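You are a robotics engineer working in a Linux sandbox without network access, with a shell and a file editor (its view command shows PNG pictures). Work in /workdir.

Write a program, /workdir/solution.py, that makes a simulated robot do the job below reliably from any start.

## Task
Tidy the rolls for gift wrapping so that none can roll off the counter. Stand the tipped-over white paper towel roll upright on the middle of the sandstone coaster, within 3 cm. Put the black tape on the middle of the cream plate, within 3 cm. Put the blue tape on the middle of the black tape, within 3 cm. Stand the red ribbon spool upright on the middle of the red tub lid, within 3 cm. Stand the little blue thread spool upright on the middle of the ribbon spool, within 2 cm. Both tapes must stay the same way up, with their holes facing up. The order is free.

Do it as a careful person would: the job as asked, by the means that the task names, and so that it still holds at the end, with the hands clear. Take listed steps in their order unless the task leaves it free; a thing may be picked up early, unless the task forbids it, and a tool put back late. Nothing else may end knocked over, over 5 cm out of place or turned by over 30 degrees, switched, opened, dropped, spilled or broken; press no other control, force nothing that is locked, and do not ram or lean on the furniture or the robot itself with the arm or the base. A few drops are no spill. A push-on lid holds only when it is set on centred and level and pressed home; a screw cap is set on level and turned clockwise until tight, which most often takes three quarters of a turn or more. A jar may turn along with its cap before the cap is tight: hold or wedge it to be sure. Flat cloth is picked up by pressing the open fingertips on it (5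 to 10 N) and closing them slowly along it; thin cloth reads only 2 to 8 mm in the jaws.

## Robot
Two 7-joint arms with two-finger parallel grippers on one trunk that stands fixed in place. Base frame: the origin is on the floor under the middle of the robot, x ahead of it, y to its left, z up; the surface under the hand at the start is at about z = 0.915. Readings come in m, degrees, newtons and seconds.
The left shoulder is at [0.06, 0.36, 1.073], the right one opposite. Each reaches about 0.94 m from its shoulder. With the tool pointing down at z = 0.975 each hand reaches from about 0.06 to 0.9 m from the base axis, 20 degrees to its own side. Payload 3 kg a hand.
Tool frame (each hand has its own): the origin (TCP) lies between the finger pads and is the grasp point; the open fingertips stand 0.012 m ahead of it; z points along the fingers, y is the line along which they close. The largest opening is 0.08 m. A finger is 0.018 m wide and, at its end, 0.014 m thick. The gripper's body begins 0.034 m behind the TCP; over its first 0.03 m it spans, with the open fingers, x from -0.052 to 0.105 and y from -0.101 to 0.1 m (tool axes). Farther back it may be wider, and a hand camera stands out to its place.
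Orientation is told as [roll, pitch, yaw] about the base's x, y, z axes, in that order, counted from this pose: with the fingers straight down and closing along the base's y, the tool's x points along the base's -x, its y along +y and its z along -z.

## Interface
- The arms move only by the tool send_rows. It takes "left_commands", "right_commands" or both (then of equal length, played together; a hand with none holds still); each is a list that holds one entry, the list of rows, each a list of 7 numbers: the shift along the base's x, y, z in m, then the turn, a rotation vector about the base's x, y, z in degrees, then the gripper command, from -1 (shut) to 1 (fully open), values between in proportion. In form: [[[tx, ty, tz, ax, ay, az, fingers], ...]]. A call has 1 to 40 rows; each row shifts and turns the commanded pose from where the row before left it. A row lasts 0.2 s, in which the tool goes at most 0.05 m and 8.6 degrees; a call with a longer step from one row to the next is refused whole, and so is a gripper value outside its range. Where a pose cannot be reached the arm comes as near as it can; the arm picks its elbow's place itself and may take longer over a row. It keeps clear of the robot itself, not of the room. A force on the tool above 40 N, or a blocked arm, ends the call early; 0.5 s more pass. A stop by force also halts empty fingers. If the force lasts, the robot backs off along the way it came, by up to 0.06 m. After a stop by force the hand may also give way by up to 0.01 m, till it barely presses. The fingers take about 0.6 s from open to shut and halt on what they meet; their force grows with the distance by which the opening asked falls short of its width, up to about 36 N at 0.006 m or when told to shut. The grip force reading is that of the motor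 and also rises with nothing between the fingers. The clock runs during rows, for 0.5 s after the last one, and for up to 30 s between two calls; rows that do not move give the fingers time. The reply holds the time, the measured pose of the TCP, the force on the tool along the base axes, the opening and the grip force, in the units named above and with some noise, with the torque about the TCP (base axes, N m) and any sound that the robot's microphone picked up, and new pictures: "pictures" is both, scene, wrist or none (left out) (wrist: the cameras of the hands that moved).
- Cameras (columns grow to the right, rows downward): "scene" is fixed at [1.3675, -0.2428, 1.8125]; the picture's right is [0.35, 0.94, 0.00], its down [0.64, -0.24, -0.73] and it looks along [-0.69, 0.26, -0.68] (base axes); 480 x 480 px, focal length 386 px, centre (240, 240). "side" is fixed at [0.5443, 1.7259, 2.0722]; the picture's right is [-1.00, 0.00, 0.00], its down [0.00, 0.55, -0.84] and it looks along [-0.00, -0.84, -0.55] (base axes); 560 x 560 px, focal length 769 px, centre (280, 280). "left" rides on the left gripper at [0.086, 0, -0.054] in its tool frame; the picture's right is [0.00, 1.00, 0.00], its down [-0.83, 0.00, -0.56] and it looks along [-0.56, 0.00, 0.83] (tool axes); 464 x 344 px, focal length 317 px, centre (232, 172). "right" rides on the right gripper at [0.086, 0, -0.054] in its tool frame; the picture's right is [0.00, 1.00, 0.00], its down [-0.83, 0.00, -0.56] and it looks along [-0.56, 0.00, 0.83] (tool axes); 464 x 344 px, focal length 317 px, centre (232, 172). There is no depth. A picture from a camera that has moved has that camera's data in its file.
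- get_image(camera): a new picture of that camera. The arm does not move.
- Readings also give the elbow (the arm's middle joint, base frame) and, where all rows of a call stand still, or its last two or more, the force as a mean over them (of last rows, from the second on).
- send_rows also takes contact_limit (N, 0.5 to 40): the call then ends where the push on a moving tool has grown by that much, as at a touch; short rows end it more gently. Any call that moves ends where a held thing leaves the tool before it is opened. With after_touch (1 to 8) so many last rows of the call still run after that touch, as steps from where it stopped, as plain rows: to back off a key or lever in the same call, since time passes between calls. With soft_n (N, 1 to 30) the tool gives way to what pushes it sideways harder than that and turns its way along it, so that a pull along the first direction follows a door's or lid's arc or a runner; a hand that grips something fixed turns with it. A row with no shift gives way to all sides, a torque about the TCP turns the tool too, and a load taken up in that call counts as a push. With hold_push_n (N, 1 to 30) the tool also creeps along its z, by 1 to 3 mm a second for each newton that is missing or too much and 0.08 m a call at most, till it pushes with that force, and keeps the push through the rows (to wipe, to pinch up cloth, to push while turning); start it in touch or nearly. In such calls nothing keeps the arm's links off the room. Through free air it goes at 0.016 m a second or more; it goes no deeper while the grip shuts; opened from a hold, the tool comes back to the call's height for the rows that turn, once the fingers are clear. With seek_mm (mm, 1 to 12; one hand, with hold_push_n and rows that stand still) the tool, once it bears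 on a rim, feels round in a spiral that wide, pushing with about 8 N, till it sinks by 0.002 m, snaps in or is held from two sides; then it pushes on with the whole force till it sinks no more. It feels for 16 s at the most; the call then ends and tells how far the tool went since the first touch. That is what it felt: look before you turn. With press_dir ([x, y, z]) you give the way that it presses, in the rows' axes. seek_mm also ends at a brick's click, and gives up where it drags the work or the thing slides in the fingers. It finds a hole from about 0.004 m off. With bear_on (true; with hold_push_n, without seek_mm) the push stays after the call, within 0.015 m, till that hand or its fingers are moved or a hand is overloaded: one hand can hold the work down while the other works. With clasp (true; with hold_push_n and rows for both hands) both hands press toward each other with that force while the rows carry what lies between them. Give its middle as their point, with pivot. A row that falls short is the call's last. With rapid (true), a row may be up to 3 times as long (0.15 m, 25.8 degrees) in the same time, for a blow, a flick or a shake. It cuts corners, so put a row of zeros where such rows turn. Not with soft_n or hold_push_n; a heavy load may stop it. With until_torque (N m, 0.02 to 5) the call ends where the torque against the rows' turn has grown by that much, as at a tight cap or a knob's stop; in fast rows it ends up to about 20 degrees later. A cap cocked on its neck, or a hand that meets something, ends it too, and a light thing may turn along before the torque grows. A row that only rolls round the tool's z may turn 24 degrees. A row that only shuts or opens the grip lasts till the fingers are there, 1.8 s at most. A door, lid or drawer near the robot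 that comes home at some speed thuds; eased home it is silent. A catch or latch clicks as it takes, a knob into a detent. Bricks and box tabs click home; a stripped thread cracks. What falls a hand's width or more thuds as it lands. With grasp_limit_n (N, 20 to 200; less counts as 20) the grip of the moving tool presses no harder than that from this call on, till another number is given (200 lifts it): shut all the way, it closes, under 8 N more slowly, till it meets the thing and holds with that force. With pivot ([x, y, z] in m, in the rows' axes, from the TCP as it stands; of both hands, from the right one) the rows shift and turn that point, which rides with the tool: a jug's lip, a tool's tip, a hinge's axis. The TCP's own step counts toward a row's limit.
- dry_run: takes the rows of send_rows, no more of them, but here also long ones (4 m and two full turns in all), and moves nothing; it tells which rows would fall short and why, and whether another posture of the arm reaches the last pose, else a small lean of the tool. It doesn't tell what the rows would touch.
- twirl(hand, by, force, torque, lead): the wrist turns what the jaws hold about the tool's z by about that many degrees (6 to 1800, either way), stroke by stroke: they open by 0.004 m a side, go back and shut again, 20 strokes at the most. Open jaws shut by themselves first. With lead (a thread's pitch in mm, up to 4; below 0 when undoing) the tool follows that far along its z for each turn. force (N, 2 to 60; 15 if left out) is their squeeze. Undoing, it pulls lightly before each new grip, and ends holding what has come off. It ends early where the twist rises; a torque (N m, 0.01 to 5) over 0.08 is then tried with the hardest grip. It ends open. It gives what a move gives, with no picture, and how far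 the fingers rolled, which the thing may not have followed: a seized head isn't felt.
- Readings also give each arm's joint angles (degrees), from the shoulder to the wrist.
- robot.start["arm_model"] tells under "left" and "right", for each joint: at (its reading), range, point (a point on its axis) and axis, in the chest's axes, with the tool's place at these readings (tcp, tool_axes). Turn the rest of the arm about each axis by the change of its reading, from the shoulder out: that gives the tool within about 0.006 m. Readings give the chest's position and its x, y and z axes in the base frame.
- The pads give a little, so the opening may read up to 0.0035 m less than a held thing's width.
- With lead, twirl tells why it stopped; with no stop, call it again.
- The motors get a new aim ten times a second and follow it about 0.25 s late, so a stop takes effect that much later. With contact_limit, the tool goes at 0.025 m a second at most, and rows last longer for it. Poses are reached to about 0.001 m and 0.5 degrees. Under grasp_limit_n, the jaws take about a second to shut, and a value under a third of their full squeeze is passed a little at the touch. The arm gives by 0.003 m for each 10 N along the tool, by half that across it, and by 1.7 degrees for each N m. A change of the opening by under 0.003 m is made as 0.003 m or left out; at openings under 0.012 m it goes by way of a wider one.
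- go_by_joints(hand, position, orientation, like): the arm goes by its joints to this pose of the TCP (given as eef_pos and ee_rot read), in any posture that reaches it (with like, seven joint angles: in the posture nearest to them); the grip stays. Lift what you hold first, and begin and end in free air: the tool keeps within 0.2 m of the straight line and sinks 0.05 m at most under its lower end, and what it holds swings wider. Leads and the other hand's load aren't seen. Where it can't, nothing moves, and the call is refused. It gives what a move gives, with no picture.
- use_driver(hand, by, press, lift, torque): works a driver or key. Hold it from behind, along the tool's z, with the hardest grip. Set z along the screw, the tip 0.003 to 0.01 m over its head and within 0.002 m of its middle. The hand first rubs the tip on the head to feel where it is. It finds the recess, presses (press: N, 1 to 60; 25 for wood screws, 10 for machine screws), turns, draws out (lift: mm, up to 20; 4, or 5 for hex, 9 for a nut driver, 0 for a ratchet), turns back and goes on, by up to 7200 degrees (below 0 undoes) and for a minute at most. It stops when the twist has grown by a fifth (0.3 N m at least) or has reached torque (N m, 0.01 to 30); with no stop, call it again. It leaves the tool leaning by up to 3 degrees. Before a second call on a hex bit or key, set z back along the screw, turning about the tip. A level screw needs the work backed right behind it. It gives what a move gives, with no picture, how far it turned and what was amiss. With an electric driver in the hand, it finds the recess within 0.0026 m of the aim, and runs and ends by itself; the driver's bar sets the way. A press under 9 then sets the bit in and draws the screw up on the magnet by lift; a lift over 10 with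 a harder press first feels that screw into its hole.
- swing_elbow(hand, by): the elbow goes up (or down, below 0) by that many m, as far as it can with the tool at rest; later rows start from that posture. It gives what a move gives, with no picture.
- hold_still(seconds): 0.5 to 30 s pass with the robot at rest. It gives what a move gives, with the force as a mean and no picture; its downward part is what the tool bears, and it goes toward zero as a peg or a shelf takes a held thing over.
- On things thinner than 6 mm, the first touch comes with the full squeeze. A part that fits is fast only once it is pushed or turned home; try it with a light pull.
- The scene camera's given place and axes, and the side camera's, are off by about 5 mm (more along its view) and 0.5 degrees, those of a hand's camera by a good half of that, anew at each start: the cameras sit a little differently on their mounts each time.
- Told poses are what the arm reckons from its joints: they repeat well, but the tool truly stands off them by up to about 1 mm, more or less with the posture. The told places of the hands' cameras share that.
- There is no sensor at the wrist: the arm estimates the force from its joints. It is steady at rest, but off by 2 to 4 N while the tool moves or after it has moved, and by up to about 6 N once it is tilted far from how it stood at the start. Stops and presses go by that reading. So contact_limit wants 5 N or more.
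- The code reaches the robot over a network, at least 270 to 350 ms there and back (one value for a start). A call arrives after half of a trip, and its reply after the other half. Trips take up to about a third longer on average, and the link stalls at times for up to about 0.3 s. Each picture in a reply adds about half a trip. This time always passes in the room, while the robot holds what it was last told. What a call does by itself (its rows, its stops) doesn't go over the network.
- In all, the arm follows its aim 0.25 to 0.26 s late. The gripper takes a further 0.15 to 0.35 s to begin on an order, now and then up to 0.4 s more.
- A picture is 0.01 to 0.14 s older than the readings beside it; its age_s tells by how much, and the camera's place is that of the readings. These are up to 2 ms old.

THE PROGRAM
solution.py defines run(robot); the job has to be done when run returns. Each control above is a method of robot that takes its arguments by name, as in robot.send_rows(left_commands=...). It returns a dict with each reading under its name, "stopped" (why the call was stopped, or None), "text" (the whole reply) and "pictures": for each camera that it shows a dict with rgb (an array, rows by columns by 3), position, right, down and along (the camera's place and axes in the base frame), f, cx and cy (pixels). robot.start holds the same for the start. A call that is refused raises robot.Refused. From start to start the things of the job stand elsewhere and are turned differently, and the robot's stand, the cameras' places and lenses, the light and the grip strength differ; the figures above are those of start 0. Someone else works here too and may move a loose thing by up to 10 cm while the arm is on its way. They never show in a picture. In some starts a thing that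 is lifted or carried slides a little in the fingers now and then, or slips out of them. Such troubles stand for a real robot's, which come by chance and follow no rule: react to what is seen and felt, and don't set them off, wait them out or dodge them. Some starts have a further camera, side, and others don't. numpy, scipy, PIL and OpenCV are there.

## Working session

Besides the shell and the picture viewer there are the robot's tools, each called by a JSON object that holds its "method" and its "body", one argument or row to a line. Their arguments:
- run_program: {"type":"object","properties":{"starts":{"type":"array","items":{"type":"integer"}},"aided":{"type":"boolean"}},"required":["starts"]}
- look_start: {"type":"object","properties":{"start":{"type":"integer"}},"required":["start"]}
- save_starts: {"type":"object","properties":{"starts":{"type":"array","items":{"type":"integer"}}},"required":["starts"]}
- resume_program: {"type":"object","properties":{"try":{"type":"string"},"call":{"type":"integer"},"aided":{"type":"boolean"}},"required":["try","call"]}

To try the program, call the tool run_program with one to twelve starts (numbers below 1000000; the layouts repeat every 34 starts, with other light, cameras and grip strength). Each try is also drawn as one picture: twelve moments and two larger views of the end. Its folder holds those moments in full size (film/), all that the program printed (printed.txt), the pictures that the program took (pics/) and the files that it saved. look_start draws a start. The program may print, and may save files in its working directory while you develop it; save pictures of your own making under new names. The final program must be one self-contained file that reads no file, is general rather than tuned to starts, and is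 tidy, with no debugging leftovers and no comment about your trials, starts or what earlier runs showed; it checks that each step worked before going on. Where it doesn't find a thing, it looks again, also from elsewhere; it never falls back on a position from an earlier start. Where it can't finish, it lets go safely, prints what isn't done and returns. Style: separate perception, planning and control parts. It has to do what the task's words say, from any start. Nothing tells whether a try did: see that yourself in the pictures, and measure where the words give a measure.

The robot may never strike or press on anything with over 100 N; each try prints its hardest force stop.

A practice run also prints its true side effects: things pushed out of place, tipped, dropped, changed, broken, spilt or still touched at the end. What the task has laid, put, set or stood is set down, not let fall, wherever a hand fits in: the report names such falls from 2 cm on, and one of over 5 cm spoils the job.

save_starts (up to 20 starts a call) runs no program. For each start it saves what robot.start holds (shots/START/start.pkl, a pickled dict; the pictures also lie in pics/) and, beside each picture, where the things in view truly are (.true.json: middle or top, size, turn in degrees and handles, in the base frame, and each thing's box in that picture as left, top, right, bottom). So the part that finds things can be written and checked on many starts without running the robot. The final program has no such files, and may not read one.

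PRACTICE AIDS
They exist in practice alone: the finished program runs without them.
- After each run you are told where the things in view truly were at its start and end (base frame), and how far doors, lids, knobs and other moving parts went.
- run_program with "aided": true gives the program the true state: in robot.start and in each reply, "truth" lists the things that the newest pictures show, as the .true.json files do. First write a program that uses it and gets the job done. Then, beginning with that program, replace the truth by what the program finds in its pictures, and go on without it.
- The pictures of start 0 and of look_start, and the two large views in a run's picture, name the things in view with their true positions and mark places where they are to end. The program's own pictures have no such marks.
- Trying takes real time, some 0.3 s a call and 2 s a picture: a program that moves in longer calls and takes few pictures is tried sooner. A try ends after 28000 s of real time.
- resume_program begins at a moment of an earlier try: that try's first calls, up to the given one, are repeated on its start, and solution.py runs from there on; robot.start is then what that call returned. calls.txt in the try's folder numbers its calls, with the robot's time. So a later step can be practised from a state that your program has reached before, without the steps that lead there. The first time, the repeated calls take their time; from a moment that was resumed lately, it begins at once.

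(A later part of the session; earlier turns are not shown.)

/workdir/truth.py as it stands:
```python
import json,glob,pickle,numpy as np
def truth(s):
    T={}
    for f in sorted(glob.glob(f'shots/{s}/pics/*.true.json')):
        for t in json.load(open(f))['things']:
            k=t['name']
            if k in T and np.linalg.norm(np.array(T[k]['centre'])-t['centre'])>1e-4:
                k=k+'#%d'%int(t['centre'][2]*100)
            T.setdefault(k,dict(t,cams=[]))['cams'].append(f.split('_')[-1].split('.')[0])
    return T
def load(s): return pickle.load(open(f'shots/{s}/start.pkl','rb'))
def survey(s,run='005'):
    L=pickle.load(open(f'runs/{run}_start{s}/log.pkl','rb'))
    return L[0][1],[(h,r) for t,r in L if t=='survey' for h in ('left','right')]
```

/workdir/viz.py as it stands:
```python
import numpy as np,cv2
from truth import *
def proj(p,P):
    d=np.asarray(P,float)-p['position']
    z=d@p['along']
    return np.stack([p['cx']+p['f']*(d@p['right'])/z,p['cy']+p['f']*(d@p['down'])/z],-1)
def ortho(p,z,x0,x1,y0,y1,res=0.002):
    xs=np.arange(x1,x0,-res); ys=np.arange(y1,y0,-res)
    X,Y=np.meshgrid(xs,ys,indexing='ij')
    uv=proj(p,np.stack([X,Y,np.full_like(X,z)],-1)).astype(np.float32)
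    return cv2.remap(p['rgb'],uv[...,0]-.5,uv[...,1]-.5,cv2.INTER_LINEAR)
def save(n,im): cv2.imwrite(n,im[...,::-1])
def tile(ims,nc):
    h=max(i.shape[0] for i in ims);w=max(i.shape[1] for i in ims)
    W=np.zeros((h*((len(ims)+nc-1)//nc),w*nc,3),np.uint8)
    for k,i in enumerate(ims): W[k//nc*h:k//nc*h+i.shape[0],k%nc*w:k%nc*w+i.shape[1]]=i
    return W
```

{"method": "run_program", "body": {
  "starts": [252,253,254,255,256,257,258,259,260,261,262,263]
}}

```text
start 252: the program ran to its end; ended at 442 s after 215 calls; force stops 0; side effects: none; picture: runs/040_start252/film.png
truly, at the start (base frame, m): paper towel roll middle [0.769, -0.378, 0.951], turned 76.0 degrees; sandstone coaster middle [0.501, -0.181, 0.918], turned -78.0 degrees; duct tape middle [0.325, -0.151, 0.939], turned 109.0 degrees; side plate middle [0.337, 0.111, 0.924], turned -74.0 degrees; masking tape middle [0.493, 0.324, 0.927], turned 180.0 degrees; ribbon spool middle [0.517, 0.459, 0.935], turned -122.0 degrees; food tub lid middle [0.769, 0.54, 1.013], turned 125.0 degrees; thread spool middle [0.32, 0.618, 0.931], turned -9.0 degrees; gift box lid middle [0.592, 0.059, 1.174], turned -72.0 degrees; pink gift box middle [0.592, 0.059, 1.118], turned -72.0 degrees; gift box lid middle [0.588, 0.055, 1.038], turned -81.0 degrees; pink gift box middle [0.588, 0.055, 0.981], turned -81.0 degrees; cake candles pack middle [0.756, 0.01, 1.008], turned -84.0 degrees; treat bags pack middle [0.805, -0.02, 1.02], turned -76.0 degrees; streamers pack middle [0.807, 0.141, 1.036], turned -90.0 degrees; ribbed tumbler middle [0.55, -0.388, 0.989], turned -14.0 degrees
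truly, at the end (base frame, m): paper towel roll middle [0.499, -0.179, 1.062], turned -13.0 degrees; sandstone coaster middle [0.501, -0.181, 0.918], turned -78.0 degrees; duct tape middle [0.336, 0.111, 0.946], turned -171.0 degrees; side plate middle [0.337, 0.111, 0.924], turned -74.0 degrees; masking tape middle [0.335, 0.112, 0.982], turned 151.0 degrees; ribbon spool middle [0.769, 0.541, 1.038], turned -107.0 degrees; food tub lid middle [0.769, 0.54, 1.013], turned 125.0 degrees; thread spool middle [0.769, 0.542, 1.074], turned -10.0 degrees; ribbed tumbler middle [0.305, -0.685, 1.001], turned -47.0 degrees; ribbed tumbler middle [0.55, -0.388, 0.989], turned -14.0 degrees
truly, parts that move: outlet reset button slides from 0 (shut) to 4 (open) mm: 0 at the start, 0 to 0 on the way, 0 at the end
128 s: the blue tape is not where it was
Done: the black tape upright on the middle of the plate
Done: the blue tape upright on the middle of the black tape
Done: the ribbon spool upright on the middle of the tub lid
Done: the thread spool upright on the middle of the ribbon spool
Done: the paper towel roll upright on the middle of the coaster

start 253: the program ran to its end; ended at 442 s after 215 calls; force stops 0; side effects: none; picture: runs/040_start253/film.png
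truly, at the start (base frame, m): paper towel roll middle [0.919, -0.428, 0.951], turned 76.0 degrees; sandstone coaster middle [0.675, -0.236, 0.918], turned 167.0 degrees; duct tape middle [0.496, -0.195, 0.939], turned -10.0 degrees; side plate middle [0.466, 0.096, 0.924], turned -86.0 degrees; masking tape middle [0.64, 0.339, 0.927], turned -150.0 degrees; ribbon spool middle [0.419, 0.249, 0.935], turned 96.0 degrees; food tub lid middle [0.879, 0.461, 1.013], turned 150.0 degrees; thread spool middle [0.531, 0.545, 0.931], turned -105.0 degrees; gift box lid middle [0.742, 0.009, 1.174], turned -72.0 degrees; pink gift box middle [0.742, 0.009, 1.118], turned -72.0 degrees; gift box lid middle [0.738, 0.005, 1.038], turned -81.0 degrees; pink gift box middle [0.738, 0.005, 0.981], turned -81.0 degrees; ribbed tumbler middle [0.7, -0.438, 0.989], turned -14.0 degrees; cake candles pack middle [0.906, -0.04, 1.008], turned -84.0 degrees; treat bags pack middle [0.955, -0.07, 1.02], turned -76.0 degrees
truly, at the end (base frame, m): paper towel roll middle [0.675, -0.239, 1.062], turned -12.0 degrees; sandstone coaster middle [0.675, -0.236, 0.918], turned 167.0 degrees; duct tape middle [0.467, 0.096, 0.946], turned 50.0 degrees; side plate middle [0.466, 0.096, 0.924], turned -86.0 degrees; masking tape middle [0.466, 0.095, 0.982], turned 150.0 degrees; ribbon spool middle [0.88, 0.462, 1.038], turned 156.0 degrees; food tub lid middle [0.879, 0.461, 1.013], turned 150.0 degrees; thread spool middle [0.879, 0.462, 1.074], turned -122.0 degrees; ribbed tumbler middle [0.455, -0.735, 1.001], turned -47.0 degrees
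truly, parts that move: end cabinet drawer slides from 0 (shut) to 420 (open) mm: 0 at the start, 0 to 0 on the way, 0 at the end
233 s: the thread spool is not where it was
Done: the black tape upright on the middle of the plate
Done: the blue tape upright on the middle of the black tape
Done: the ribbon spool upright on the middle of the tub lid
Done: the thread spool upright on the middle of the ribbon spool
Done: the paper towel roll upright on the middle of the coaster

start 254: the program ran to its end; ended at 437 s after 203 calls; force stops 0; side effects: none; picture: runs/040_start254/film.png
truly, at the start (base frame, m): paper towel roll middle [0.769, -0.378, 0.951], turned 76.0 degrees; sandstone coaster middle [0.532, -0.165, 0.918], turned 14.0 degrees; duct tape middle [0.342, -0.172, 0.939], turned -91.0 degrees; side plate middle [0.377, 0.064, 0.924], turned 17.0 degrees; masking tape middle [0.495, 0.39, 0.927], turned -97.0 degrees; ribbon spool middle [0.354, 0.314, 0.935], turned 93.0 degrees; food tub lid middle [0.773, 0.498, 1.013], turned 64.0 degrees; thread spool middle [0.499, 0.518, 0.931], turned -139.0 degrees; gift box lid middle [0.592, 0.059, 1.174], turned -72.0 degrees; pink gift box middle [0.592, 0.059, 1.118], turned -72.0 degrees; gift box lid middle [0.588, 0.055, 1.038], turned -81.0 degrees; pink gift box middle [0.588, 0.055, 0.981], turned -81.0 degrees; cake candles pack middle [0.756, 0.01, 1.008], turned -84.0 degrees; ribbed tumbler middle [0.55, -0.388, 0.989], turned -14.0 degrees; treat bags pack middle [0.805, -0.02, 1.02], turned -76.0 degrees; balloons pack middle [0.77, 0.27, 1.024], turned -100.0 degrees
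truly, at the end (base frame, m): paper towel roll middle [0.529, -0.166, 1.062], turned 3.0 degrees; sandstone coaster middle [0.532, -0.165, 0.918], turned 14.0 degrees; duct tape middle [0.376, 0.062, 0.946], turned -45.0 degrees; side plate middle [0.377, 0.064, 0.924], turned 17.0 degrees; masking tape middle [0.375, 0.063, 0.982], turned -111.0 degrees; ribbon spool middle [0.773, 0.499, 1.038], turned -132.0 degrees; food tub lid middle [0.773, 0.498, 1.013], turned 64.0 degrees; thread spool middle [0.775, 0.499, 1.074], turned -169.0 degrees; ribbed tumbler middle [0.305, -0.685, 1.001], turned -47.0 degrees; ribbed tumbler middle [0.55, -0.388, 0.989], turned -14.0 degrees
truly, parts that move: outlet reset button slides from 0 (shut) to 4 (open) mm: 0 at the start, 0 to 0 on the way, 0 at the end
Done: the black tape upright on the middle of the plate
Done: the blue tape upright on the middle of the black tape
Done: the ribbon spool upright on the middle of the tub lid
Done: the thread spool upright on the middle of the ribbon spool
Done: the paper towel roll upright on the middle of the coaster

start 255: the program ran to its end; ended at 434 s after 204 calls; force stops 0; side effects: none; picture: runs/040_start255/film.png
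truly, at the start (base frame, m): paper towel roll middle [0.919, -0.428, 0.951], turned 76.0 degrees; sandstone coaster middle [0.554, -0.336, 0.918], turned -63.0 degrees; duct tape middle [0.6, -0.16, 0.939], turned 80.0 degrees; side plate middle [0.499, 0.084, 0.924], turned -109.0 degrees; masking tape middle [0.731, 0.317, 0.927], turned 180.0 degrees; ribbon spool middle [0.439, 0.487, 0.935], turned -172.0 degrees; food tub lid middle [0.837, 0.504, 1.013], turned 41.0 degrees; thread spool middle [0.604, 0.414, 0.931], turned 27.0 degrees; gift box lid middle [0.742, 0.009, 1.174], turned -72.0 degrees; pink gift box middle [0.742, 0.009, 1.118], turned -72.0 degrees; gift box lid middle [0.738, 0.005, 1.038], turned -81.0 degrees; pink gift box middle [0.738, 0.005, 0.981], turned -81.0 degrees; cake candles pack middle [0.906, -0.04, 1.008], turned -84.0 degrees; ribbed tumbler middle [0.7, -0.438, 0.989], turned -14.0 degrees; treat bags pack middle [0.955, -0.07, 1.02], turned -76.0 degrees; food tub middle [0.837, 0.504, 0.961], turned 41.0 degrees
truly, at the end (base frame, m): paper towel roll middle [0.554, -0.336, 1.062], turned -27.0 degrees; sandstone coaster middle [0.554, -0.336, 0.918], turned -63.0 degrees; duct tape middle [0.5, 0.083, 0.946], turned 94.0 degrees; side plate middle [0.499, 0.084, 0.924], turned -109.0 degrees; masking tape middle [0.5, 0.083, 0.982], turned 165.0 degrees; ribbon spool middle [0.837, 0.504, 1.038], turned -158.0 degrees; food tub lid middle [0.837, 0.504, 1.013], turned 41.0 degrees; thread spool middle [0.837, 0.504, 1.074], turned 42.0 degrees; ribbed tumbler middle [0.455, -0.735, 1.001], turned -47.0 degrees
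truly, parts that move: end cabinet drawer slides from 0 (shut) to 420 (open) mm: 0 at the start, 0 to 0 on the way, 0 at the end
Done: the black tape upright on the middle of the plate
Done: the blue tape upright on the middle of the black tape
Done: the ribbon spool upright on the middle of the tub lid
Done: the thread spool upright on the middle of the ribbon spool
Done: the paper towel roll upright on the middle of the coaster

start 256: the program ran to its end; ended at 589 s after 287 calls; force stops 0; side effects: none; picture: runs/040_start256/film.png
truly, at the start (base frame, m): paper towel roll middle [0.819, -0.478, 0.951], turned 76.0 degrees; sandstone coaster middle [0.596, -0.243, 0.918], turned 84.0 degrees; duct tape middle [0.416, -0.277, 0.939], turned 125.0 degrees; side plate middle [0.449, -0.032, 0.924], turned 82.0 degrees; masking tape middle [0.55, 0.279, 0.927], turned 33.0 degrees; ribbon spool middle [0.355, 0.428, 0.935], turned 0.0 degrees; food tub lid middle [0.839, 0.477, 1.013], turned 160.0 degrees; thread spool middle [0.511, 0.552, 0.931], turned 134.0 degrees; gift box lid middle [0.642, -0.041, 1.174], turned -72.0 degrees; pink gift box middle [0.642, -0.041, 1.118], turned -72.0 degrees; gift box lid middle [0.638, -0.045, 1.038], turned -81.0 degrees; pink gift box middle [0.638, -0.045, 0.981], turned -81.0 degrees; cake candles pack middle [0.806, -0.09, 1.008], turned -84.0 degrees; treat bags pack middle [0.855, -0.12, 1.02], turned -76.0 degrees; streamers pack middle [0.857, 0.04, 1.036], turned -90.0 degrees; paper straws pack middle [0.92, -0.105, 1.041], turned -94.0 degrees
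truly, at the end (base frame, m): paper towel roll middle [0.595, -0.246, 1.062], turned 48.0 degrees; sandstone coaster middle [0.596, -0.243, 0.918], turned 84.0 degrees; duct tape middle [0.448, -0.032, 0.945], turned 172.0 degrees; side plate middle [0.449, -0.032, 0.924], turned 82.0 degrees; masking tape middle [0.45, -0.031, 0.982], turned 5.0 degrees; ribbon spool middle [0.84, 0.478, 1.038], turned 30.0 degrees; food tub lid middle [0.839, 0.477, 1.013], turned 160.0 degrees; thread spool middle [0.839, 0.478, 1.074], turned 135.0 degrees; ribbed tumbler middle [0.6, -0.488, 0.989], turned -14.0 degrees
183 s: the ribbon spool slipped
214 s: the ribbon spool is not where it was
269 s: the ribbon spool is nowhere to be seen
307 s: the ribbon spool slipped
Done: the black tape upright on the middle of the plate
Done: the blue tape upright on the middle of the black tape
Done: the ribbon spool upright on the middle of the tub lid
Done: the thread spool upright on the middle of the ribbon spool
Done: the paper towel roll upright on the middle of the coaster

start 257: the program ran to its end; ended at 420 s after 203 calls; force stops 0; side effects: none; picture: runs/040_start257/film.png
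truly, at the start (base frame, m): paper towel roll middle [0.819, -0.478, 0.951], turned 76.0 degrees; sandstone coaster middle [0.437, -0.431, 0.918], turned -126.0 degrees; duct tape middle [0.388, -0.102, 0.939], turned -15.0 degrees; side plate middle [0.396, 0.091, 0.924], turned 0.0 degrees; masking tape middle [0.546, 0.268, 0.927], turned -179.0 degrees; ribbon spool middle [0.331, 0.317, 0.935], turned 106.0 degrees; food tub lid middle [0.76, 0.413, 1.013], turned -77.0 degrees; thread spool middle [0.442, 0.354, 0.931], turned 95.0 degrees; gift box lid middle [0.642, -0.041, 1.174], turned -72.0 degrees; pink gift box middle [0.642, -0.041, 1.118], turned -72.0 degrees; gift box lid middle [0.638, -0.045, 1.038], turned -81.0 degrees; pink gift box middle [0.638, -0.045, 0.981], turned -81.0 degrees; cake candles pack middle [0.806, -0.09, 1.008], turned -84.0 degrees; ribbed tumbler middle [0.6, -0.488, 0.989], turned -14.0 degrees; treat bags pack middle [0.855, -0.12, 1.02], turned -76.0 degrees; food tub middle [0.76, 0.413, 0.961], turned -77.0 degrees
truly, at the end (base frame, m): paper towel roll middle [0.437, -0.437, 1.062], turned 63.0 degrees; sandstone coaster middle [0.437, -0.431, 0.918], turned -126.0 degrees; duct tape middle [0.396, 0.089, 0.946], turned 30.0 degrees; side plate middle [0.396, 0.091, 0.924], turned 0.0 degrees; masking tape middle [0.398, 0.086, 0.982], turned 168.0 degrees; ribbon spool middle [0.761, 0.412, 1.038], turned -164.0 degrees; food tub lid middle [0.76, 0.413, 1.013], turned -77.0 degrees; thread spool middle [0.761, 0.413, 1.074], turned 95.0 degrees; ribbed tumbler middle [0.6, -0.488, 0.989], turned -14.0 degrees
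Done: the black tape upright on the middle of the plate
Done: the blue tape upright on the middle of the black tape
Done: the ribbon spool upright on the middle of the tub lid
Done: the thread spool upright on the middle of the ribbon spool
Done: the paper towel roll upright on the middle of the coaster

start 258: the program ran to its end; ended at 411 s after 203 calls; force stops 0; side effects: none; picture: runs/040_start258/film.png
truly, at the start (base frame, m): paper towel roll middle [0.869, -0.478, 0.951], turned 76.0 degrees; sandstone coaster middle [0.57, -0.199, 0.918], turned -52.0 degrees; duct tape middle [0.48, -0.424, 0.939], turned -90.0 degrees; side plate middle [0.449, 0.041, 0.924], turned -69.0 degrees; masking tape middle [0.668, 0.13, 0.927], turned 6.0 degrees; ribbon spool middle [0.636, 0.397, 0.935], turned -71.0 degrees; food tub lid middle [0.826, 0.425, 1.013], turned 11.0 degrees; thread spool middle [0.424, 0.419, 0.931], turned -104.0 degrees; gift box lid middle [0.692, -0.041, 1.174], turned -72.0 degrees; pink gift box middle [0.692, -0.041, 1.118], turned -72.0 degrees; gift box lid middle [0.688, -0.045, 1.038], turned -81.0 degrees; pink gift box middle [0.688, -0.045, 0.981], turned -81.0 degrees; food tub middle [0.826, 0.425, 0.961], turned 11.0 degrees; cake candles pack middle [0.856, -0.09, 1.008], turned -84.0 degrees; balloons pack middle [0.87, 0.17, 1.024], turned -100.0 degrees; treat bags pack middle [0.905, -0.12, 1.02], turned -76.0 degrees
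truly, at the end (base frame, m): paper towel roll middle [0.57, -0.202, 1.062], turned 77.0 degrees; sandstone coaster middle [0.57, -0.199, 0.918], turned -52.0 degrees; duct tape middle [0.45, 0.042, 0.946], turned -25.0 degrees; side plate middle [0.449, 0.041, 0.924], turned -69.0 degrees; masking tape middle [0.45, 0.042, 0.982], turned -25.0 degrees; ribbon spool middle [0.826, 0.425, 1.038], turned -72.0 degrees; food tub lid middle [0.826, 0.425, 1.013], turned 11.0 degrees; thread spool middle [0.827, 0.425, 1.074], turned -178.0 degrees
Done: the black tape upright on the middle of the plate
Done: the blue tape upright on the middle of the black tape
Done: the ribbon spool upright on the middle of the tub lid
Done: the thread spool upright on the middle of the ribbon spool
Done: the paper towel roll upright on the middle of the coaster

start 259: the program ran to its end; ended at 407 s after 203 calls; force stops 0; side effects: none; picture: runs/040_start259/film.png
truly, at the start (base frame, m): paper towel roll middle [0.869, -0.428, 0.951], turned 76.0 degrees; sandstone coaster middle [0.513, -0.47, 0.918], turned -178.0 degrees; duct tape middle [0.487, -0.245, 0.939], turned -50.0 degrees; side plate middle [0.446, 0.207, 0.924], turned -3.0 degrees; masking tape middle [0.66, 0.301, 0.927], turned 14.0 degrees; ribbon spool middle [0.51, 0.503, 0.935], turned -160.0 degrees; food tub lid middle [0.788, 0.523, 1.013], turned -58.0 degrees; thread spool middle [0.558, 0.405, 0.931], turned -109.0 degrees; gift box lid middle [0.692, 0.009, 1.174], turned -72.0 degrees; pink gift box middle [0.692, 0.009, 1.118], turned -72.0 degrees; gift box lid middle [0.688, 0.005, 1.038], turned -81.0 degrees; pink gift box middle [0.688, 0.005, 0.981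], turned -81.0 degrees; food tub middle [0.788, 0.523, 0.961], turned -58.0 degrees
truly, at the end (base frame, m): paper towel roll middle [0.51, -0.467, 1.062], turned -42.0 degrees; sandstone coaster middle [0.513, -0.47, 0.918], turned -178.0 degrees; duct tape middle [0.446, 0.205, 0.946], turned 22.0 degrees; side plate middle [0.446, 0.207, 0.924], turned -3.0 degrees; masking tape middle [0.444, 0.203, 0.982], turned 30.0 degrees; ribbon spool middle [0.787, 0.522, 1.038], turned -161.0 degrees; food tub lid middle [0.788, 0.523, 1.013], turned -58.0 degrees; thread spool middle [0.785, 0.52, 1.074], turned -94.0 degrees; ribbed tumbler middle [0.405, -0.735, 1.001], turned -47.0 degrees
Done: the black tape upright on the middle of the plate
Done: the blue tape upright on the middle of the black tape
Done: the ribbon spool upright on the middle of the tub lid
Done: the thread spool upright on the middle of the ribbon spool
Done: the paper towel roll upright on the middle of the coaster

start 260: the program ran to its end; ended at 422 s after 203 calls; force stops 0; side effects: none; picture: runs/040_start260/film.png
truly, at the start (base frame, m): paper towel roll middle [0.869, -0.428, 0.951], turned 76.0 degrees; sandstone coaster middle [0.685, -0.231, 0.918], turned 176.0 degrees; duct tape middle [0.412, -0.27, 0.939], turned 171.0 degrees; side plate middle [0.448, 0.067, 0.924], turned -90.0 degrees; masking tape middle [0.671, 0.449, 0.927], turned 175.0 degrees; ribbon spool middle [0.413, 0.413, 0.935], turned -142.0 degrees; food tub lid middle [0.848, 0.476, 1.013], turned 154.0 degrees; thread spool middle [0.542, 0.27, 0.931], turned -179.0 degrees; gift box lid middle [0.692, 0.009, 1.174], turned -72.0 degrees; pink gift box middle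 [0.692, 0.009, 1.118], turned -72.0 degrees; gift box lid middle [0.688, 0.005, 1.038], turned -81.0 degrees; pink gift box middle [0.688, 0.005, 0.981], turned -81.0 degrees; ribbed tumbler middle [0.65, -0.438, 0.989], turned -14.0 degrees; cake candles pack middle [0.856, -0.04, 1.008], turned -84.0 degrees; treat bags pack middle [0.905, -0.07, 1.02], turned -76.0 degrees; paper straws pack middle [0.97, -0.055, 1.041], turned -94.0 degrees
truly, at the end (base frame, m): paper towel roll middle [0.682, -0.232, 1.062], turned 14.0 degrees; sandstone coaster middle [0.685, -0.231, 0.918], turned 176.0 degrees; duct tape middle [0.447, 0.068, 0.946], turned -126.0 degrees; side plate middle [0.448, 0.067, 0.924], turned -90.0 degrees; masking tape middle [0.448, 0.068, 0.982], turned 115.0 degrees; ribbon spool middle [0.848, 0.474, 1.038], turned 143.0 degrees; food tub lid middle [0.848, 0.476, 1.013], turned 154.0 degrees; thread spool middle [0.848, 0.476, 1.074], turned -165.0 degrees; ribbed tumbler middle [0.405, -0.735, 1.001], turned -47.0 degrees
Done: the black tape upright on the middle of the plate
Done: the blue tape upright on the middle of the black tape
Done: the ribbon spool upright on the middle of the tub lid
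Done: the thread spool upright on the middle of the ribbon spool
Done: the paper towel roll upright on the middle of the coaster

start 261: the program ran to its end; ended at 399 s after 203 calls; force stops 0; side effects: none; picture: runs/040_start261/film.png
truly, at the start (base frame, m): paper towel roll middle [0.919, -0.428, 0.951], turned 76.0 degrees; sandstone coaster middle [0.7, -0.309, 0.918], turned 87.0 degrees; duct tape middle [0.56, -0.071, 0.939], turned -97.0 degrees; side plate middle [0.488, 0.132, 0.924], turned 176.0 degrees; masking tape middle [0.55, 0.347, 0.927], turned -156.0 degrees; ribbon spool middle [0.493, 0.534, 0.935], turned -53.0 degrees; food tub lid middle [0.872, 0.464, 1.013], turned -179.0 degrees; thread spool middle [0.668, 0.429, 0.931], turned -57.0 degrees; gift box lid middle [0.742, 0.009, 1.174], turned -72.0 degrees; pink gift box middle [0.742, 0.009, 1.118], turned -72.0 degrees; gift box lid middle [0.738, 0.005, 1.038], turned -81.0 degrees; pink gift box middle [0.738, 0.005, 0.981], turned -81.0 degrees; cake candles pack middle [0.906, -0.04, 1.008], turned -84.0 degrees; treat bags pack middle [0.955, -0.07, 1.02], turned -76.0 degrees; ribbed tumbler middle [0.7, -0.438, 0.989], turned -14.0 degrees; streamers pack middle [0.957, 0.091, 1.036], turned -90.0 degrees
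truly, at the end (base frame, m): paper towel roll middle [0.696, -0.309, 1.062], turned -2.0 degrees; sandstone coaster middle [0.7, -0.309, 0.918], turned 87.0 degrees; duct tape middle [0.488, 0.133, 0.945], turned -67.0 degrees; side plate middle [0.488, 0.132, 0.924], turned 176.0 degrees; masking tape middle [0.488, 0.132, 0.982], turned -173.0 degrees; ribbon spool middle [0.874, 0.466, 1.038], turned -69.0 degrees; food tub lid middle [0.872, 0.464, 1.013], turned -179.0 degrees; thread spool middle [0.873, 0.469, 1.074], turned -42.0 degrees; ribbed tumbler middle [0.455, -0.735, 1.001], turned -47.0 degrees
Done: the black tape upright on the middle of the plate
Done: the blue tape upright on the middle of the black tape
Done: the ribbon spool upright on the middle of the tub lid
Done: the thread spool upright on the middle of the ribbon spool
Done: the paper towel roll upright on the middle of the coaster

start 262: the program ran to its end; ended at 500 s after 235 calls; force stops 0; side effects: none; picture: runs/040_start262/film.png
truly, at the start (base frame, m): paper towel roll middle [0.769, -0.378, 0.951], turned 76.0 degrees; sandstone coaster middle [0.564, -0.131, 0.918], turned -10.0 degrees; duct tape middle [0.358, -0.194, 0.939], turned -3.0 degrees; side plate middle [0.316, 0.07, 0.924], turned 4.0 degrees; masking tape middle [0.321, 0.29, 0.927], turned 104.0 degrees; ribbon spool middle [0.373, 0.455, 0.935], turned -46.0 degrees; food tub lid middle [0.687, 0.576, 1.013], turned -52.0 degrees; thread spool middle [0.491, 0.421, 0.931], turned 53.0 degrees; gift box lid middle [0.592, 0.059, 1.174], turned -72.0 degrees; pink gift box middle [0.592, 0.059, 1.118], turned -72.0 degrees; gift box lid middle [0.588, 0.055, 1.038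], turned -81.0 degrees; pink gift box middle [0.588, 0.055, 0.981], turned -81.0 degrees; cake candles pack middle [0.756, 0.01, 1.008], turned -84.0 degrees; treat bags pack middle [0.805, -0.02, 1.02], turned -76.0 degrees; balloons pack middle [0.77, 0.27, 1.024], turned -100.0 degrees; streamers pack middle [0.807, 0.141, 1.036], turned -90.0 degrees
truly, at the end (base frame, m): paper towel roll middle [0.559, -0.128, 1.062], turned 153.0 degrees; sandstone coaster middle [0.564, -0.131, 0.918], turned -10.0 degrees; duct tape middle [0.317, 0.068, 0.946], turned -20.0 degrees; side plate middle [0.316, 0.07, 0.924], turned 4.0 degrees; masking tape middle [0.315, 0.069, 0.982], turned 43.0 degrees; ribbon spool middle [0.687, 0.575, 1.038], turned -76.0 degrees; food tub lid middle [0.687, 0.576, 1.013], turned -51.0 degrees; thread spool middle [0.687, 0.577, 1.074], turned 83.0 degrees; ribbed tumbler middle [0.305, -0.685, 1.001], turned -47.0 degrees; ribbed tumbler middle [0.55, -0.388, 0.989], turned -14.0 degrees
truly, parts that move: outlet reset button slides from 0 (shut) to 4 (open) mm: 0 at the start, 0 to 0 on the way, 0 at the end
131 s: the blue tape slipped
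Done: the black tape upright on the middle of the plate
Done: the blue tape upright on the middle of the black tape
Done: the ribbon spool upright on the middle of the tub lid
Done: the thread spool upright on the middle of the ribbon spool
Done: the paper towel roll upright on the middle of the coaster

start 263: the program ran to its end; ended at 472 s after 222 calls; force stops 0; side effects: none; picture: runs/040_start263/film.png
truly, at the start (base frame, m): paper towel roll middle [0.819, -0.378, 0.951], turned 76.0 degrees; sandstone coaster middle [0.459, -0.362, 0.918], turned -107.0 degrees; duct tape middle [0.524, -0.191, 0.939], turned -63.0 degrees; side plate middle [0.395, 0.108, 0.924], turned 159.0 degrees; masking tape middle [0.545, 0.439, 0.927], turned -148.0 degrees; ribbon spool middle [0.407, 0.456, 0.935], turned 110.0 degrees; food tub lid middle [0.808, 0.528, 1.013], turned -66.0 degrees; thread spool middle [0.365, 0.53, 0.931], turned -158.0 degrees; gift box lid middle [0.642, 0.059, 1.174], turned -72.0 degrees; pink gift box middle [0.642, 0.059, 1.118], turned -72.0 degrees; gift box lid middle [0.638, 0.055, 1.038], turned -81.0 degrees; pink gift box middle [0.638, 0.055, 0.981], turned -81.0 degrees; cake candles pack middle [0.806, 0.01, 1.008], turned -84.0 degrees; balloons pack middle [0.82, 0.27, 1.024], turned -100.0 degrees; treat bags pack middle [0.855, -0.02, 1.02], turned -76.0 degrees; food tub middle [0.808, 0.528, 0.961], turned -66.0 degrees
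truly, at the end (base frame, m): paper towel roll middle [0.457, -0.359, 1.062], turned -57.0 degrees; sandstone coaster middle [0.459, -0.362, 0.918], turned -107.0 degrees; duct tape middle [0.394, 0.107, 0.946], turned -34.0 degrees; side plate middle [0.395, 0.108, 0.924], turned 159.0 degrees; masking tape middle [0.394, 0.108, 0.982], turned -175.0 degrees; ribbon spool middle [0.808, 0.527, 1.038], turned 34.0 degrees; food tub lid middle [0.808, 0.528, 1.013], turned -66.0 degrees; thread spool middle [0.808, 0.528, 1.074], turned 96.0 degrees; ribbed tumbler middle [0.355, -0.685, 1.001], turned -47.0 degrees; ribbed tumbler middle [0.6, -0.388, 0.989], turned -14.0 degrees
truly, parts that move: outlet test button slides from 0 (shut) to 2 (open) mm: -0 at the start, -0 to -0 on the way, -0 at the end; outlet reset button slides from 0 (shut) to 4 (open) mm: 0 at the start, 0 to 0 on the way, 0 at the end
126 s: the blue tape slipped
Done: the black tape upright on the middle of the plate
Done: the blue tape upright on the middle of the black tape
Done: the ribbon spool upright on the middle of the tub lid
Done: the thread spool upright on the middle of the ribbon spool
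Done: the paper towel roll upright on the middle of the coaster
```

View /workdir/runs/040_start256/film.png

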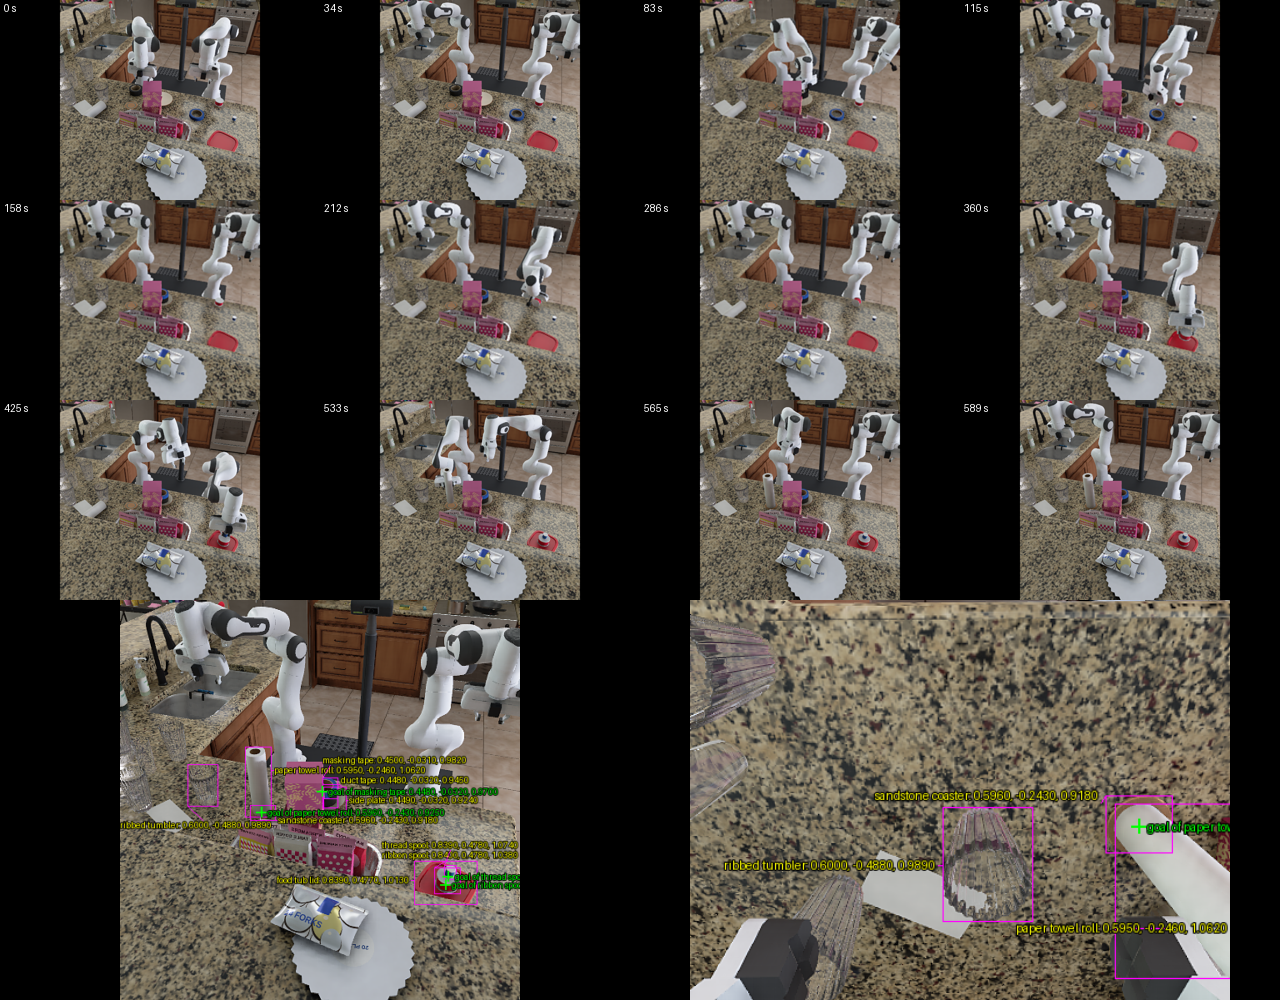

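```bash
cd /workdir && cat tl.py && awk 'NR>=78 && NR<=175' runs/040_start256/calls.txt | cut -c1-150; ls runs/040_start256/pics | grep png | tr '\n' ' ' | cut -c1-2500
```

```text
import sys,cv2,glob,numpy as np
d=sys.argv[1]; nc=int(sys.argv[2]); ims=[]
for n in sys.argv[3:]:
    f=glob.glob(f'runs/{d}/pics/{int(n):03d}_*.png')[0]; im=cv2.imread(f); s=400/im.shape[1]; im=cv2.resize(im,None,fx=s,fy=s,interpolation=cv2.INTER_AREA)
    cv2.putText(im,f.split('/')[-1][:-4],(4,16),0,.55,(0,255,255),2); ims.append(im)
h=max(i.shape[0] for i in ims);w=400
W=np.zeros((h*((len(ims)+nc-1)//nc),w*nc,3),np.uint8)
for k,i in enumerate(ims): W[k//nc*h:k//nc*h+i.shape[0],k%nc*w:k%nc*w+i.shape[1]]=i
cv2.imwrite('v.png',W)
78 144.7 s send_rows
79 145.8 s send_rows
80 147.4 s send_rows
81 148.9 s send_rows
82 149.3 s get_image
83 149.8 s get_image
84 152.6 s send_rows
85 153.8 s swing_elbow
86 158.0 s send_rows
87 159.1 s swing_elbow
88 164.1 s send_rows
89 164.5 s get_image
90 166.5 s send_rows
91 166.8 s get_image
92 168.1 s send_rows
93 170.9 s send_rows
94 172.9 s send_rows
95 174.5 s send_rows
96 183.2 s send_rows
97 184.3 s send_rows
98 185.9 s send_rows
99 187.0 s send_rows
100 188.7 s send_rows
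101 190.2 s send_rows
102 192.5 s send_rows
103 192.8 s get_image
104 197.0 s send_rows
105 197.4 s get_image
106 201.7 s send_rows
107 202.8 s swing_elbow
108 211.8 s send_rows
109 212.1 s get_image
110 212.8 s get_image
111 214.2 s send_rows
112 217.9 s send_rows
113 218.2 s get_image
114 221.8 s send_rows
115 222.2 s get_image
116 225.4 s send_rows
117 225.7 s get_image
118 232.6 s send_rows
119 233.7 s swing_elbow
120 235.5 s send_rows
121 238.1 s send_rows
122 238.4 s get_image
123 239.0 s get_image
124 242.2 s send_rows
125 242.5 s get_image
126 243.0 s get_image
127 246.3 s send_rows
128 246.6 s get_image
129 247.1 s get_image
130 250.7 s send_rows
131 251.1 s get_image
132 251.6 s get_image
133 254.3 s send_rows
134 254.7 s get_image
135 255.2 s get_image
136 258.3 s send_rows
137 258.8 s get_image
138 259.2 s get_image
139 262.8 s send_rows
140 263.2 s get_image
141 263.8 s get_image
142 266.8 s send_rows
143 268.0 s swing_elbow
144 269.2 s swing_elbow
145 269.5 s get_image
146 270.0 s get_image
147 277.1 s send_rows
148 277.5 s get_image
149 281.8 s send_rows
150 282.1 s get_image
151 286.4 s send_rows
152 287.7 s swing_elbow
153 295.7 s send_rows
154 296.1 s get_image
155 297.8 s send_rows
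156 298.1 s get_image
157 299.5 s send_rows
158 303.4 s send_rows
159 305.4 s send_rows
160 307.1 s send_rows
161 308.2 s send_rows
162 309.9 s send_rows
163 310.9 s send_rows
164 312.7 s send_rows
165 314.1 s send_rows
166 316.9 s send_rows
167 317.2 s get_image
168 321.5 s send_rows
169 321.9 s get_image
170 326.3 s send_rows
171 327.4 s swing_elbow
172 335.6 s send_rows
173 336.0 s get_image
174 337.7 s send_rows
175 338.1 s get_image
000_left.png 000_right.png 000_scene.png 000_side.png 003_left.png 004_right.png 007_left.png 008_right.png 010_left.png 011_right.png 014_left.png 015_right.png 017_left.png 018_right.png 021_left.png 022_right.png 024_left.png 025_right.png 031_scene.png 032_side.png 035_right.png 037_right.png 046_left.png 047_right.png 049_scene.png 050_side.png 052_left.png 053_right.png 054_scene.png 055_side.png 062_left.png 063_right.png 071_left.png 074_left.png 083_left.png 084_right.png 085_scene.png 086_side.png 088_left.png 089_right.png 090_scene.png 091_side.png 098_left.png 099_right.png 106_left.png 109_left.png 122_left.png 125_left.png 130_left.png 131_left.png 134_left.png 136_left.png 139_left.png 145_left.png 146_right.png 148_left.png 149_right.png 151_left.png 152_right.png 155_left.png 156_right.png 158_left.png 159_right.png 161_left.png 162_right.png 164_left.png 165_right.png 170_scene.png 171_side.png 173_left.png 175_left.png 180_left.png 182_left.png 194_left.png 197_left.png 201_left.png 203_left.png 212_left.png 213_right.png 214_scene.png 215_side.png 217_left.png 218_right.png 219_scene.png 220_side.png 226_left.png 227_right.png 234_left.png 236_left.png 244_left.png 245_right.png 246_scene.png 247_side.png 249_left.png 250_right.png 251_scene.png 252_side.png 258_left.png 259_right.png 266_right.png 267_scene.png 268_side.png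 270_right.png 271_scene.png 272_side.png 281_left.png 282_right.png 283_scene.png 284_side.png 286_left.png 287_right.png 288_scene.png 289_side.png 291_left.png 292_right.png 293_scene.png 294_side.png 300_left.png 301_right.png 307_right.png 308_scene.png 309_side.png 311_left.png 312_scene.png 313_side.png 315_right.png 316_scene.png 317_side.png 
```

```bash
cd /workdir && python tl.py 040_start256 4 109 122 125 130 131 134 136 139 145 173 175 180 && cat rp.py
```

```text
"""Offline helpers on logged runs: rebuild the program's state at a logged perception or planning call."""
import pickle,glob,numpy as np,cv2,sys,warnings
from viz import save,tile
import sol as S
from sol import *
import os
NEW=os.environ.get('NEW')
np.set_printoptions(precision=3,suppress=True,linewidth=200)
warnings.filterwarnings('ignore',message='Gimbal')
KINDS={k.name:k for k in (ROLL,COASTER,BLACK_TAPE,BLUE_TAPE,PLATE,RIBBON,THREAD,LID)}
TN={ROLL:'paper towel roll',COASTER:'sandstone coaster',BLACK_TAPE:'duct tape',BLUE_TAPE:'masking tape',PLATE:'side plate',RIBBON:'ribbon spool',THREAD:'thread spool',LID:'food tub lid'}
def ang(p): return Rotation.from_matrix(p.R @ TOOL_DOWN).as_euler('xyz', degrees=True)
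class Run:
    class Refused(Exception): pass
    def __init__(s,run,st):
        s.d=f'runs/{run}_start{st}'; s.L=[]
        with open(s.d+'/log.pkl','rb') as f:
            while True:
                try: s.L.append(pickle.load(f))
                except EOFError: break
        s.calls={e[0]:e for e in s.L if e[1] not in('state','setup')}
        s.states=[e for e in s.L if e[1]=='state']
        s.start=s.reply(0); s.job=Job(s); j=s.job
        su=[e[3] for e in s.L if e[1]=='setup']
        if su:
            su=su[0]; j.cameras.mounts,j.cameras.counter=su['mounts'],su['counter']
            R=Relief.__new__(Relief); vars(R).update(su['relief']); R.grid=Grid(0.01); s.relief=R
            if NEW and os.path.exists(s.d+'/relief.pkl'): vars(R).update(pickle.load(open(s.d+'/relief.pkl','rb')))
    def planner(s):
        if not s.job.planner: s.job.planner=Planner(s.job.rig,Clutter(s.relief),s.job.things)
        return s.job.planner
    def reply(s,n):
        r=dict(s.calls[n][3]); P={}
        for c,p in r.get('pictures',{}).items():
            im=cv2.imdecode(p['rgb'],1)
            P[c]=dict(p,rgb=np.ascontiguousarray(im[...,::-1]))
        r['pictures']=P; return r
    def at(s,n):
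        while n not in s.calls or s.calls[n][1]=='get_image': n-=1
        s.job.rig.reading=s.calls[n][3]
    def truth(s,n):
        T={}
        for k in range(n+1):
            tr=s.calls[k][3].get('truth') if k in s.calls else None
            tr=tr['things'] if isinstance(tr,dict) else tr
            for t in tr or []: T[t['name']]=t
        return T
    def get_image(s,camera): return s.reply(s._n)
    def shot(s,n,raw=False):
        s.at(n); s._n=n; c=s.calls[n][2]['camera']
        sh=s.job.cameras.raw(c) if raw else s.job.cameras.take_one(c); sh.n=n; return sh
    def un(s,x):
        if isinstance(x,list): return [s.un(y) for y in x]
        if isinstance(x,tuple) and x and isinstance(x[0],str):
            if x[0]=='K': return KINDS[x[1]]
            if x[0]=='T': return Thing(KINDS[x[1]],*x[2:])
            if x[0]=='S': return s.shot(x[1])
            if x[0]=='P': return Pose(*x[1:])
        return x
    def load(s,e):
        n,_,name,st=e; j=s.job
        args=s.un(st['args']); kw={k:s.un(v) for k,v in st['kw'].items()}; s.at(n)
        j.things.clear(); j.things.update({t.kind:t for t in s.un(st['things'])})
        j.rig.loads={h:s.un(l) for h,l in st['loads'].items()}
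        return args,kw
    def state(s,n,name,k=0):
        return s.load([e for e in s.states if e[0]==n and e[2]==name][k])
def overlay(sh,things=(),mask=True):
    im=sh.rgb.copy()
    if mask: im[sh.usable==0]=im[sh.usable==0]//4*3+np.uint8([60,0,0])
    for t,col in zip(things,[(0,255,0),(255,0,255),(0,255,255),(255,255,0)]*3):
        if t:
          for p in sh.project(t.rims(count=24)): cv2.circle(im,tuple(np.clip(p,-999,999).astype(int).tolist()),1,col,-1)
    return im
```

View /workdir/v.png

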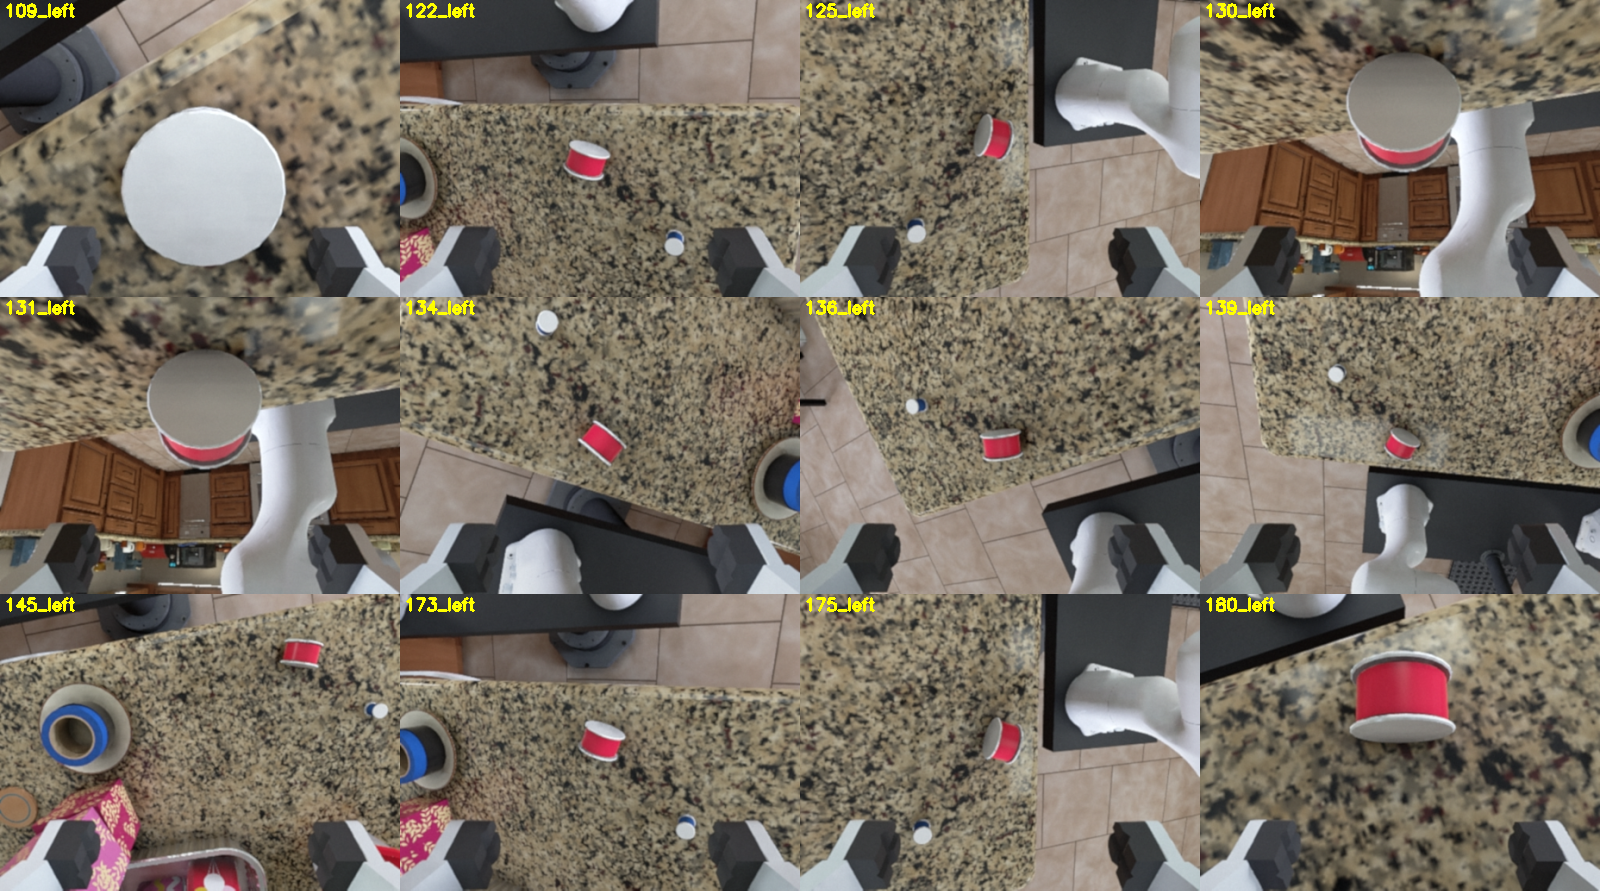

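```bash
cd /workdir && cat runs/040_start256/pics/134_left.json; echo; cat gl_set.py | head -40; cat t_ly2.py | head -60; cat viz.py
```

```text
{"position": [0.3992, 0.5607, 1.3615], "right": [0.3722, -0.8781, 0.3007], "down": [-0.9267, -0.3336, 0.173], "along": [-0.0516, -0.3431, -0.9379], "f": 316.8, "cx": 232.0, "cy": 172.0, "age_s": 0.027}
"""Survey data set: calibrated shots of every run, with the things and the glasses' true places."""
from rp import *
import json,re,os
from multiprocessing import Pool
def devruns():
    D={}
    for d in sorted(glob.glob('runs/*/log.pkl')):
        m=re.match(r'runs/(\d+)_start(\d+)',d)
        if 12<=int(m[1])<=19 or int(m[1])==37: D[int(m[2])%34]=(m[1],int(m[2]))
    return D
def make(d):
    out=f'gl/{d}.pkl'
    if os.path.exists(out): return
    try:
        st=int(d.split('start')[1]); r=Run(*devruns()[st%34])
        ns=[n for n,e in sorted(r.calls.items()) if e[1]=='get_image' and n<28 and e[2]['camera'] in HANDS]
        fs=sorted(glob.glob(f'runs/{d}/pics/*.png'),key=lambda f:int(f.split('/')[-1].split('_')[0]))
        fs=[f for f in fs if 0<int(f.split('/')[-1].split('_')[0])][:16]
        if 'side' not in fs[15]: fs=fs[:15]
        assert 'scene' in fs[14] and len(ns)==14
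        shots=[]
        for n,f in zip(ns+[25,25],fs):
            c=f.split('_')[-1][:-4]; j=json.load(open(f[:-3]+'json')); j['rgb']=np.ascontiguousarray(cv2.imread(f)[...,::-1])
            r.at(n); r.get_image=lambda camera:{'pictures':{camera:j}}; shots.append(r.job.cameras.raw(c))
        shots=r.job.cameras.calibrated(shots)
        e=[e for e in r.states if e[2]=='transfer'][0]; r.load(e)
        roll=np.array(r.truth(27)['paper towel roll']['centre'])
        pickle.dump((shots,list(r.job.things.values()),roll),open(out,'wb'))
    except Exception as e: print(d,repr(e))
if __name__=='__main__':
    os.makedirs('gl',exist_ok=True); print(len(devruns()))
    ds=[d.split('/')[1] for d in sorted(glob.glob('runs/*_start*')) if int(d.split('/')[1][:3]) in (12,13,14,15,16,17,18,19,20,29,30,31,34,36,37)]
    print(len(ds)); 
    with Pool(int(sys.argv[1])) as p: p.map(make,ds,1)
from rp import *
for st,kind,x,y,b in ((14,RIBBON,.56,.59,19),(16,RIBBON,.58,.40,11),(16,THREAD,.58,.53,85),(17,RIBBON,.61,.55,16),(18,RIBBON,.59,.45,138),(20,RIBBON,.64,.32,77),(20,RIBBON,.64,.32,1)):
    r=Run('007',st); P=r.planner()
    es=[e for e in r.states if e[2]=='transfer' and e[3]['args'][0][1]==kind.name]
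    (th,seat),_=r.load(es[0])
    t=Thing(kind,np.array([x,y,.915+kind.radius]),heading(b)); r.job.things[kind]=t
    G=grasps_of(t); hand='left'; start=P.rig.pose(hand)
    paths=[[start,g.back(g.look_from),g.back(g.pause_at),g.pose] for g in G]
    q,c=P.reach(hand,P.rig.posture(hand),paths,(10,1,1),3,G[0].opening,(kind,))
    print(st,kind.name,'seat',seat,c.round(0))
    for k in np.where(c<BARRED)[0]:
        rel=P.releases(hand,[(G[k].pose,q[k,-1],t.into_tool(G[k].pose))],seat,G[0].opening)
        best=sorted(rel,key=lambda o:o[0])[:3]
        if best[0][0]<BARRED: print('   ',k,[(round(o[0]),round(P.ways_cost(Plan(0,hand,G[k],o[2],()),t))) for o in best])
import numpy as np,cv2
from truth import *
def proj(p,P):
    d=np.asarray(P,float)-p['position']
    z=d@p['along']
    return np.stack([p['cx']+p['f']*(d@p['right'])/z,p['cy']+p['f']*(d@p['down'])/z],-1)
def ortho(p,z,x0,x1,y0,y1,res=0.002):
    xs=np.arange(x1,x0,-res); ys=np.arange(y1,y0,-res)
    X,Y=np.meshgrid(xs,ys,indexing='ij')
    uv=proj(p,np.stack([X,Y,np.full_like(X,z)],-1)).astype(np.float32)
    return cv2.remap(p['rgb'],uv[...,0]-.5,uv[...,1]-.5,cv2.INTER_LINEAR)
def save(n,im): cv2.imwrite(n,im[...,::-1])
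def tile(ims,nc):
    h=max(i.shape[0] for i in ims);w=max(i.shape[1] for i in ims)
    W=np.zeros((h*((len(ims)+nc-1)//nc),w*nc,3),np.uint8)
    for k,i in enumerate(ims): W[k//nc*h:k//nc*h+i.shape[0],k%nc*w:k%nc*w+i.shape[1]]=i
    return W
```

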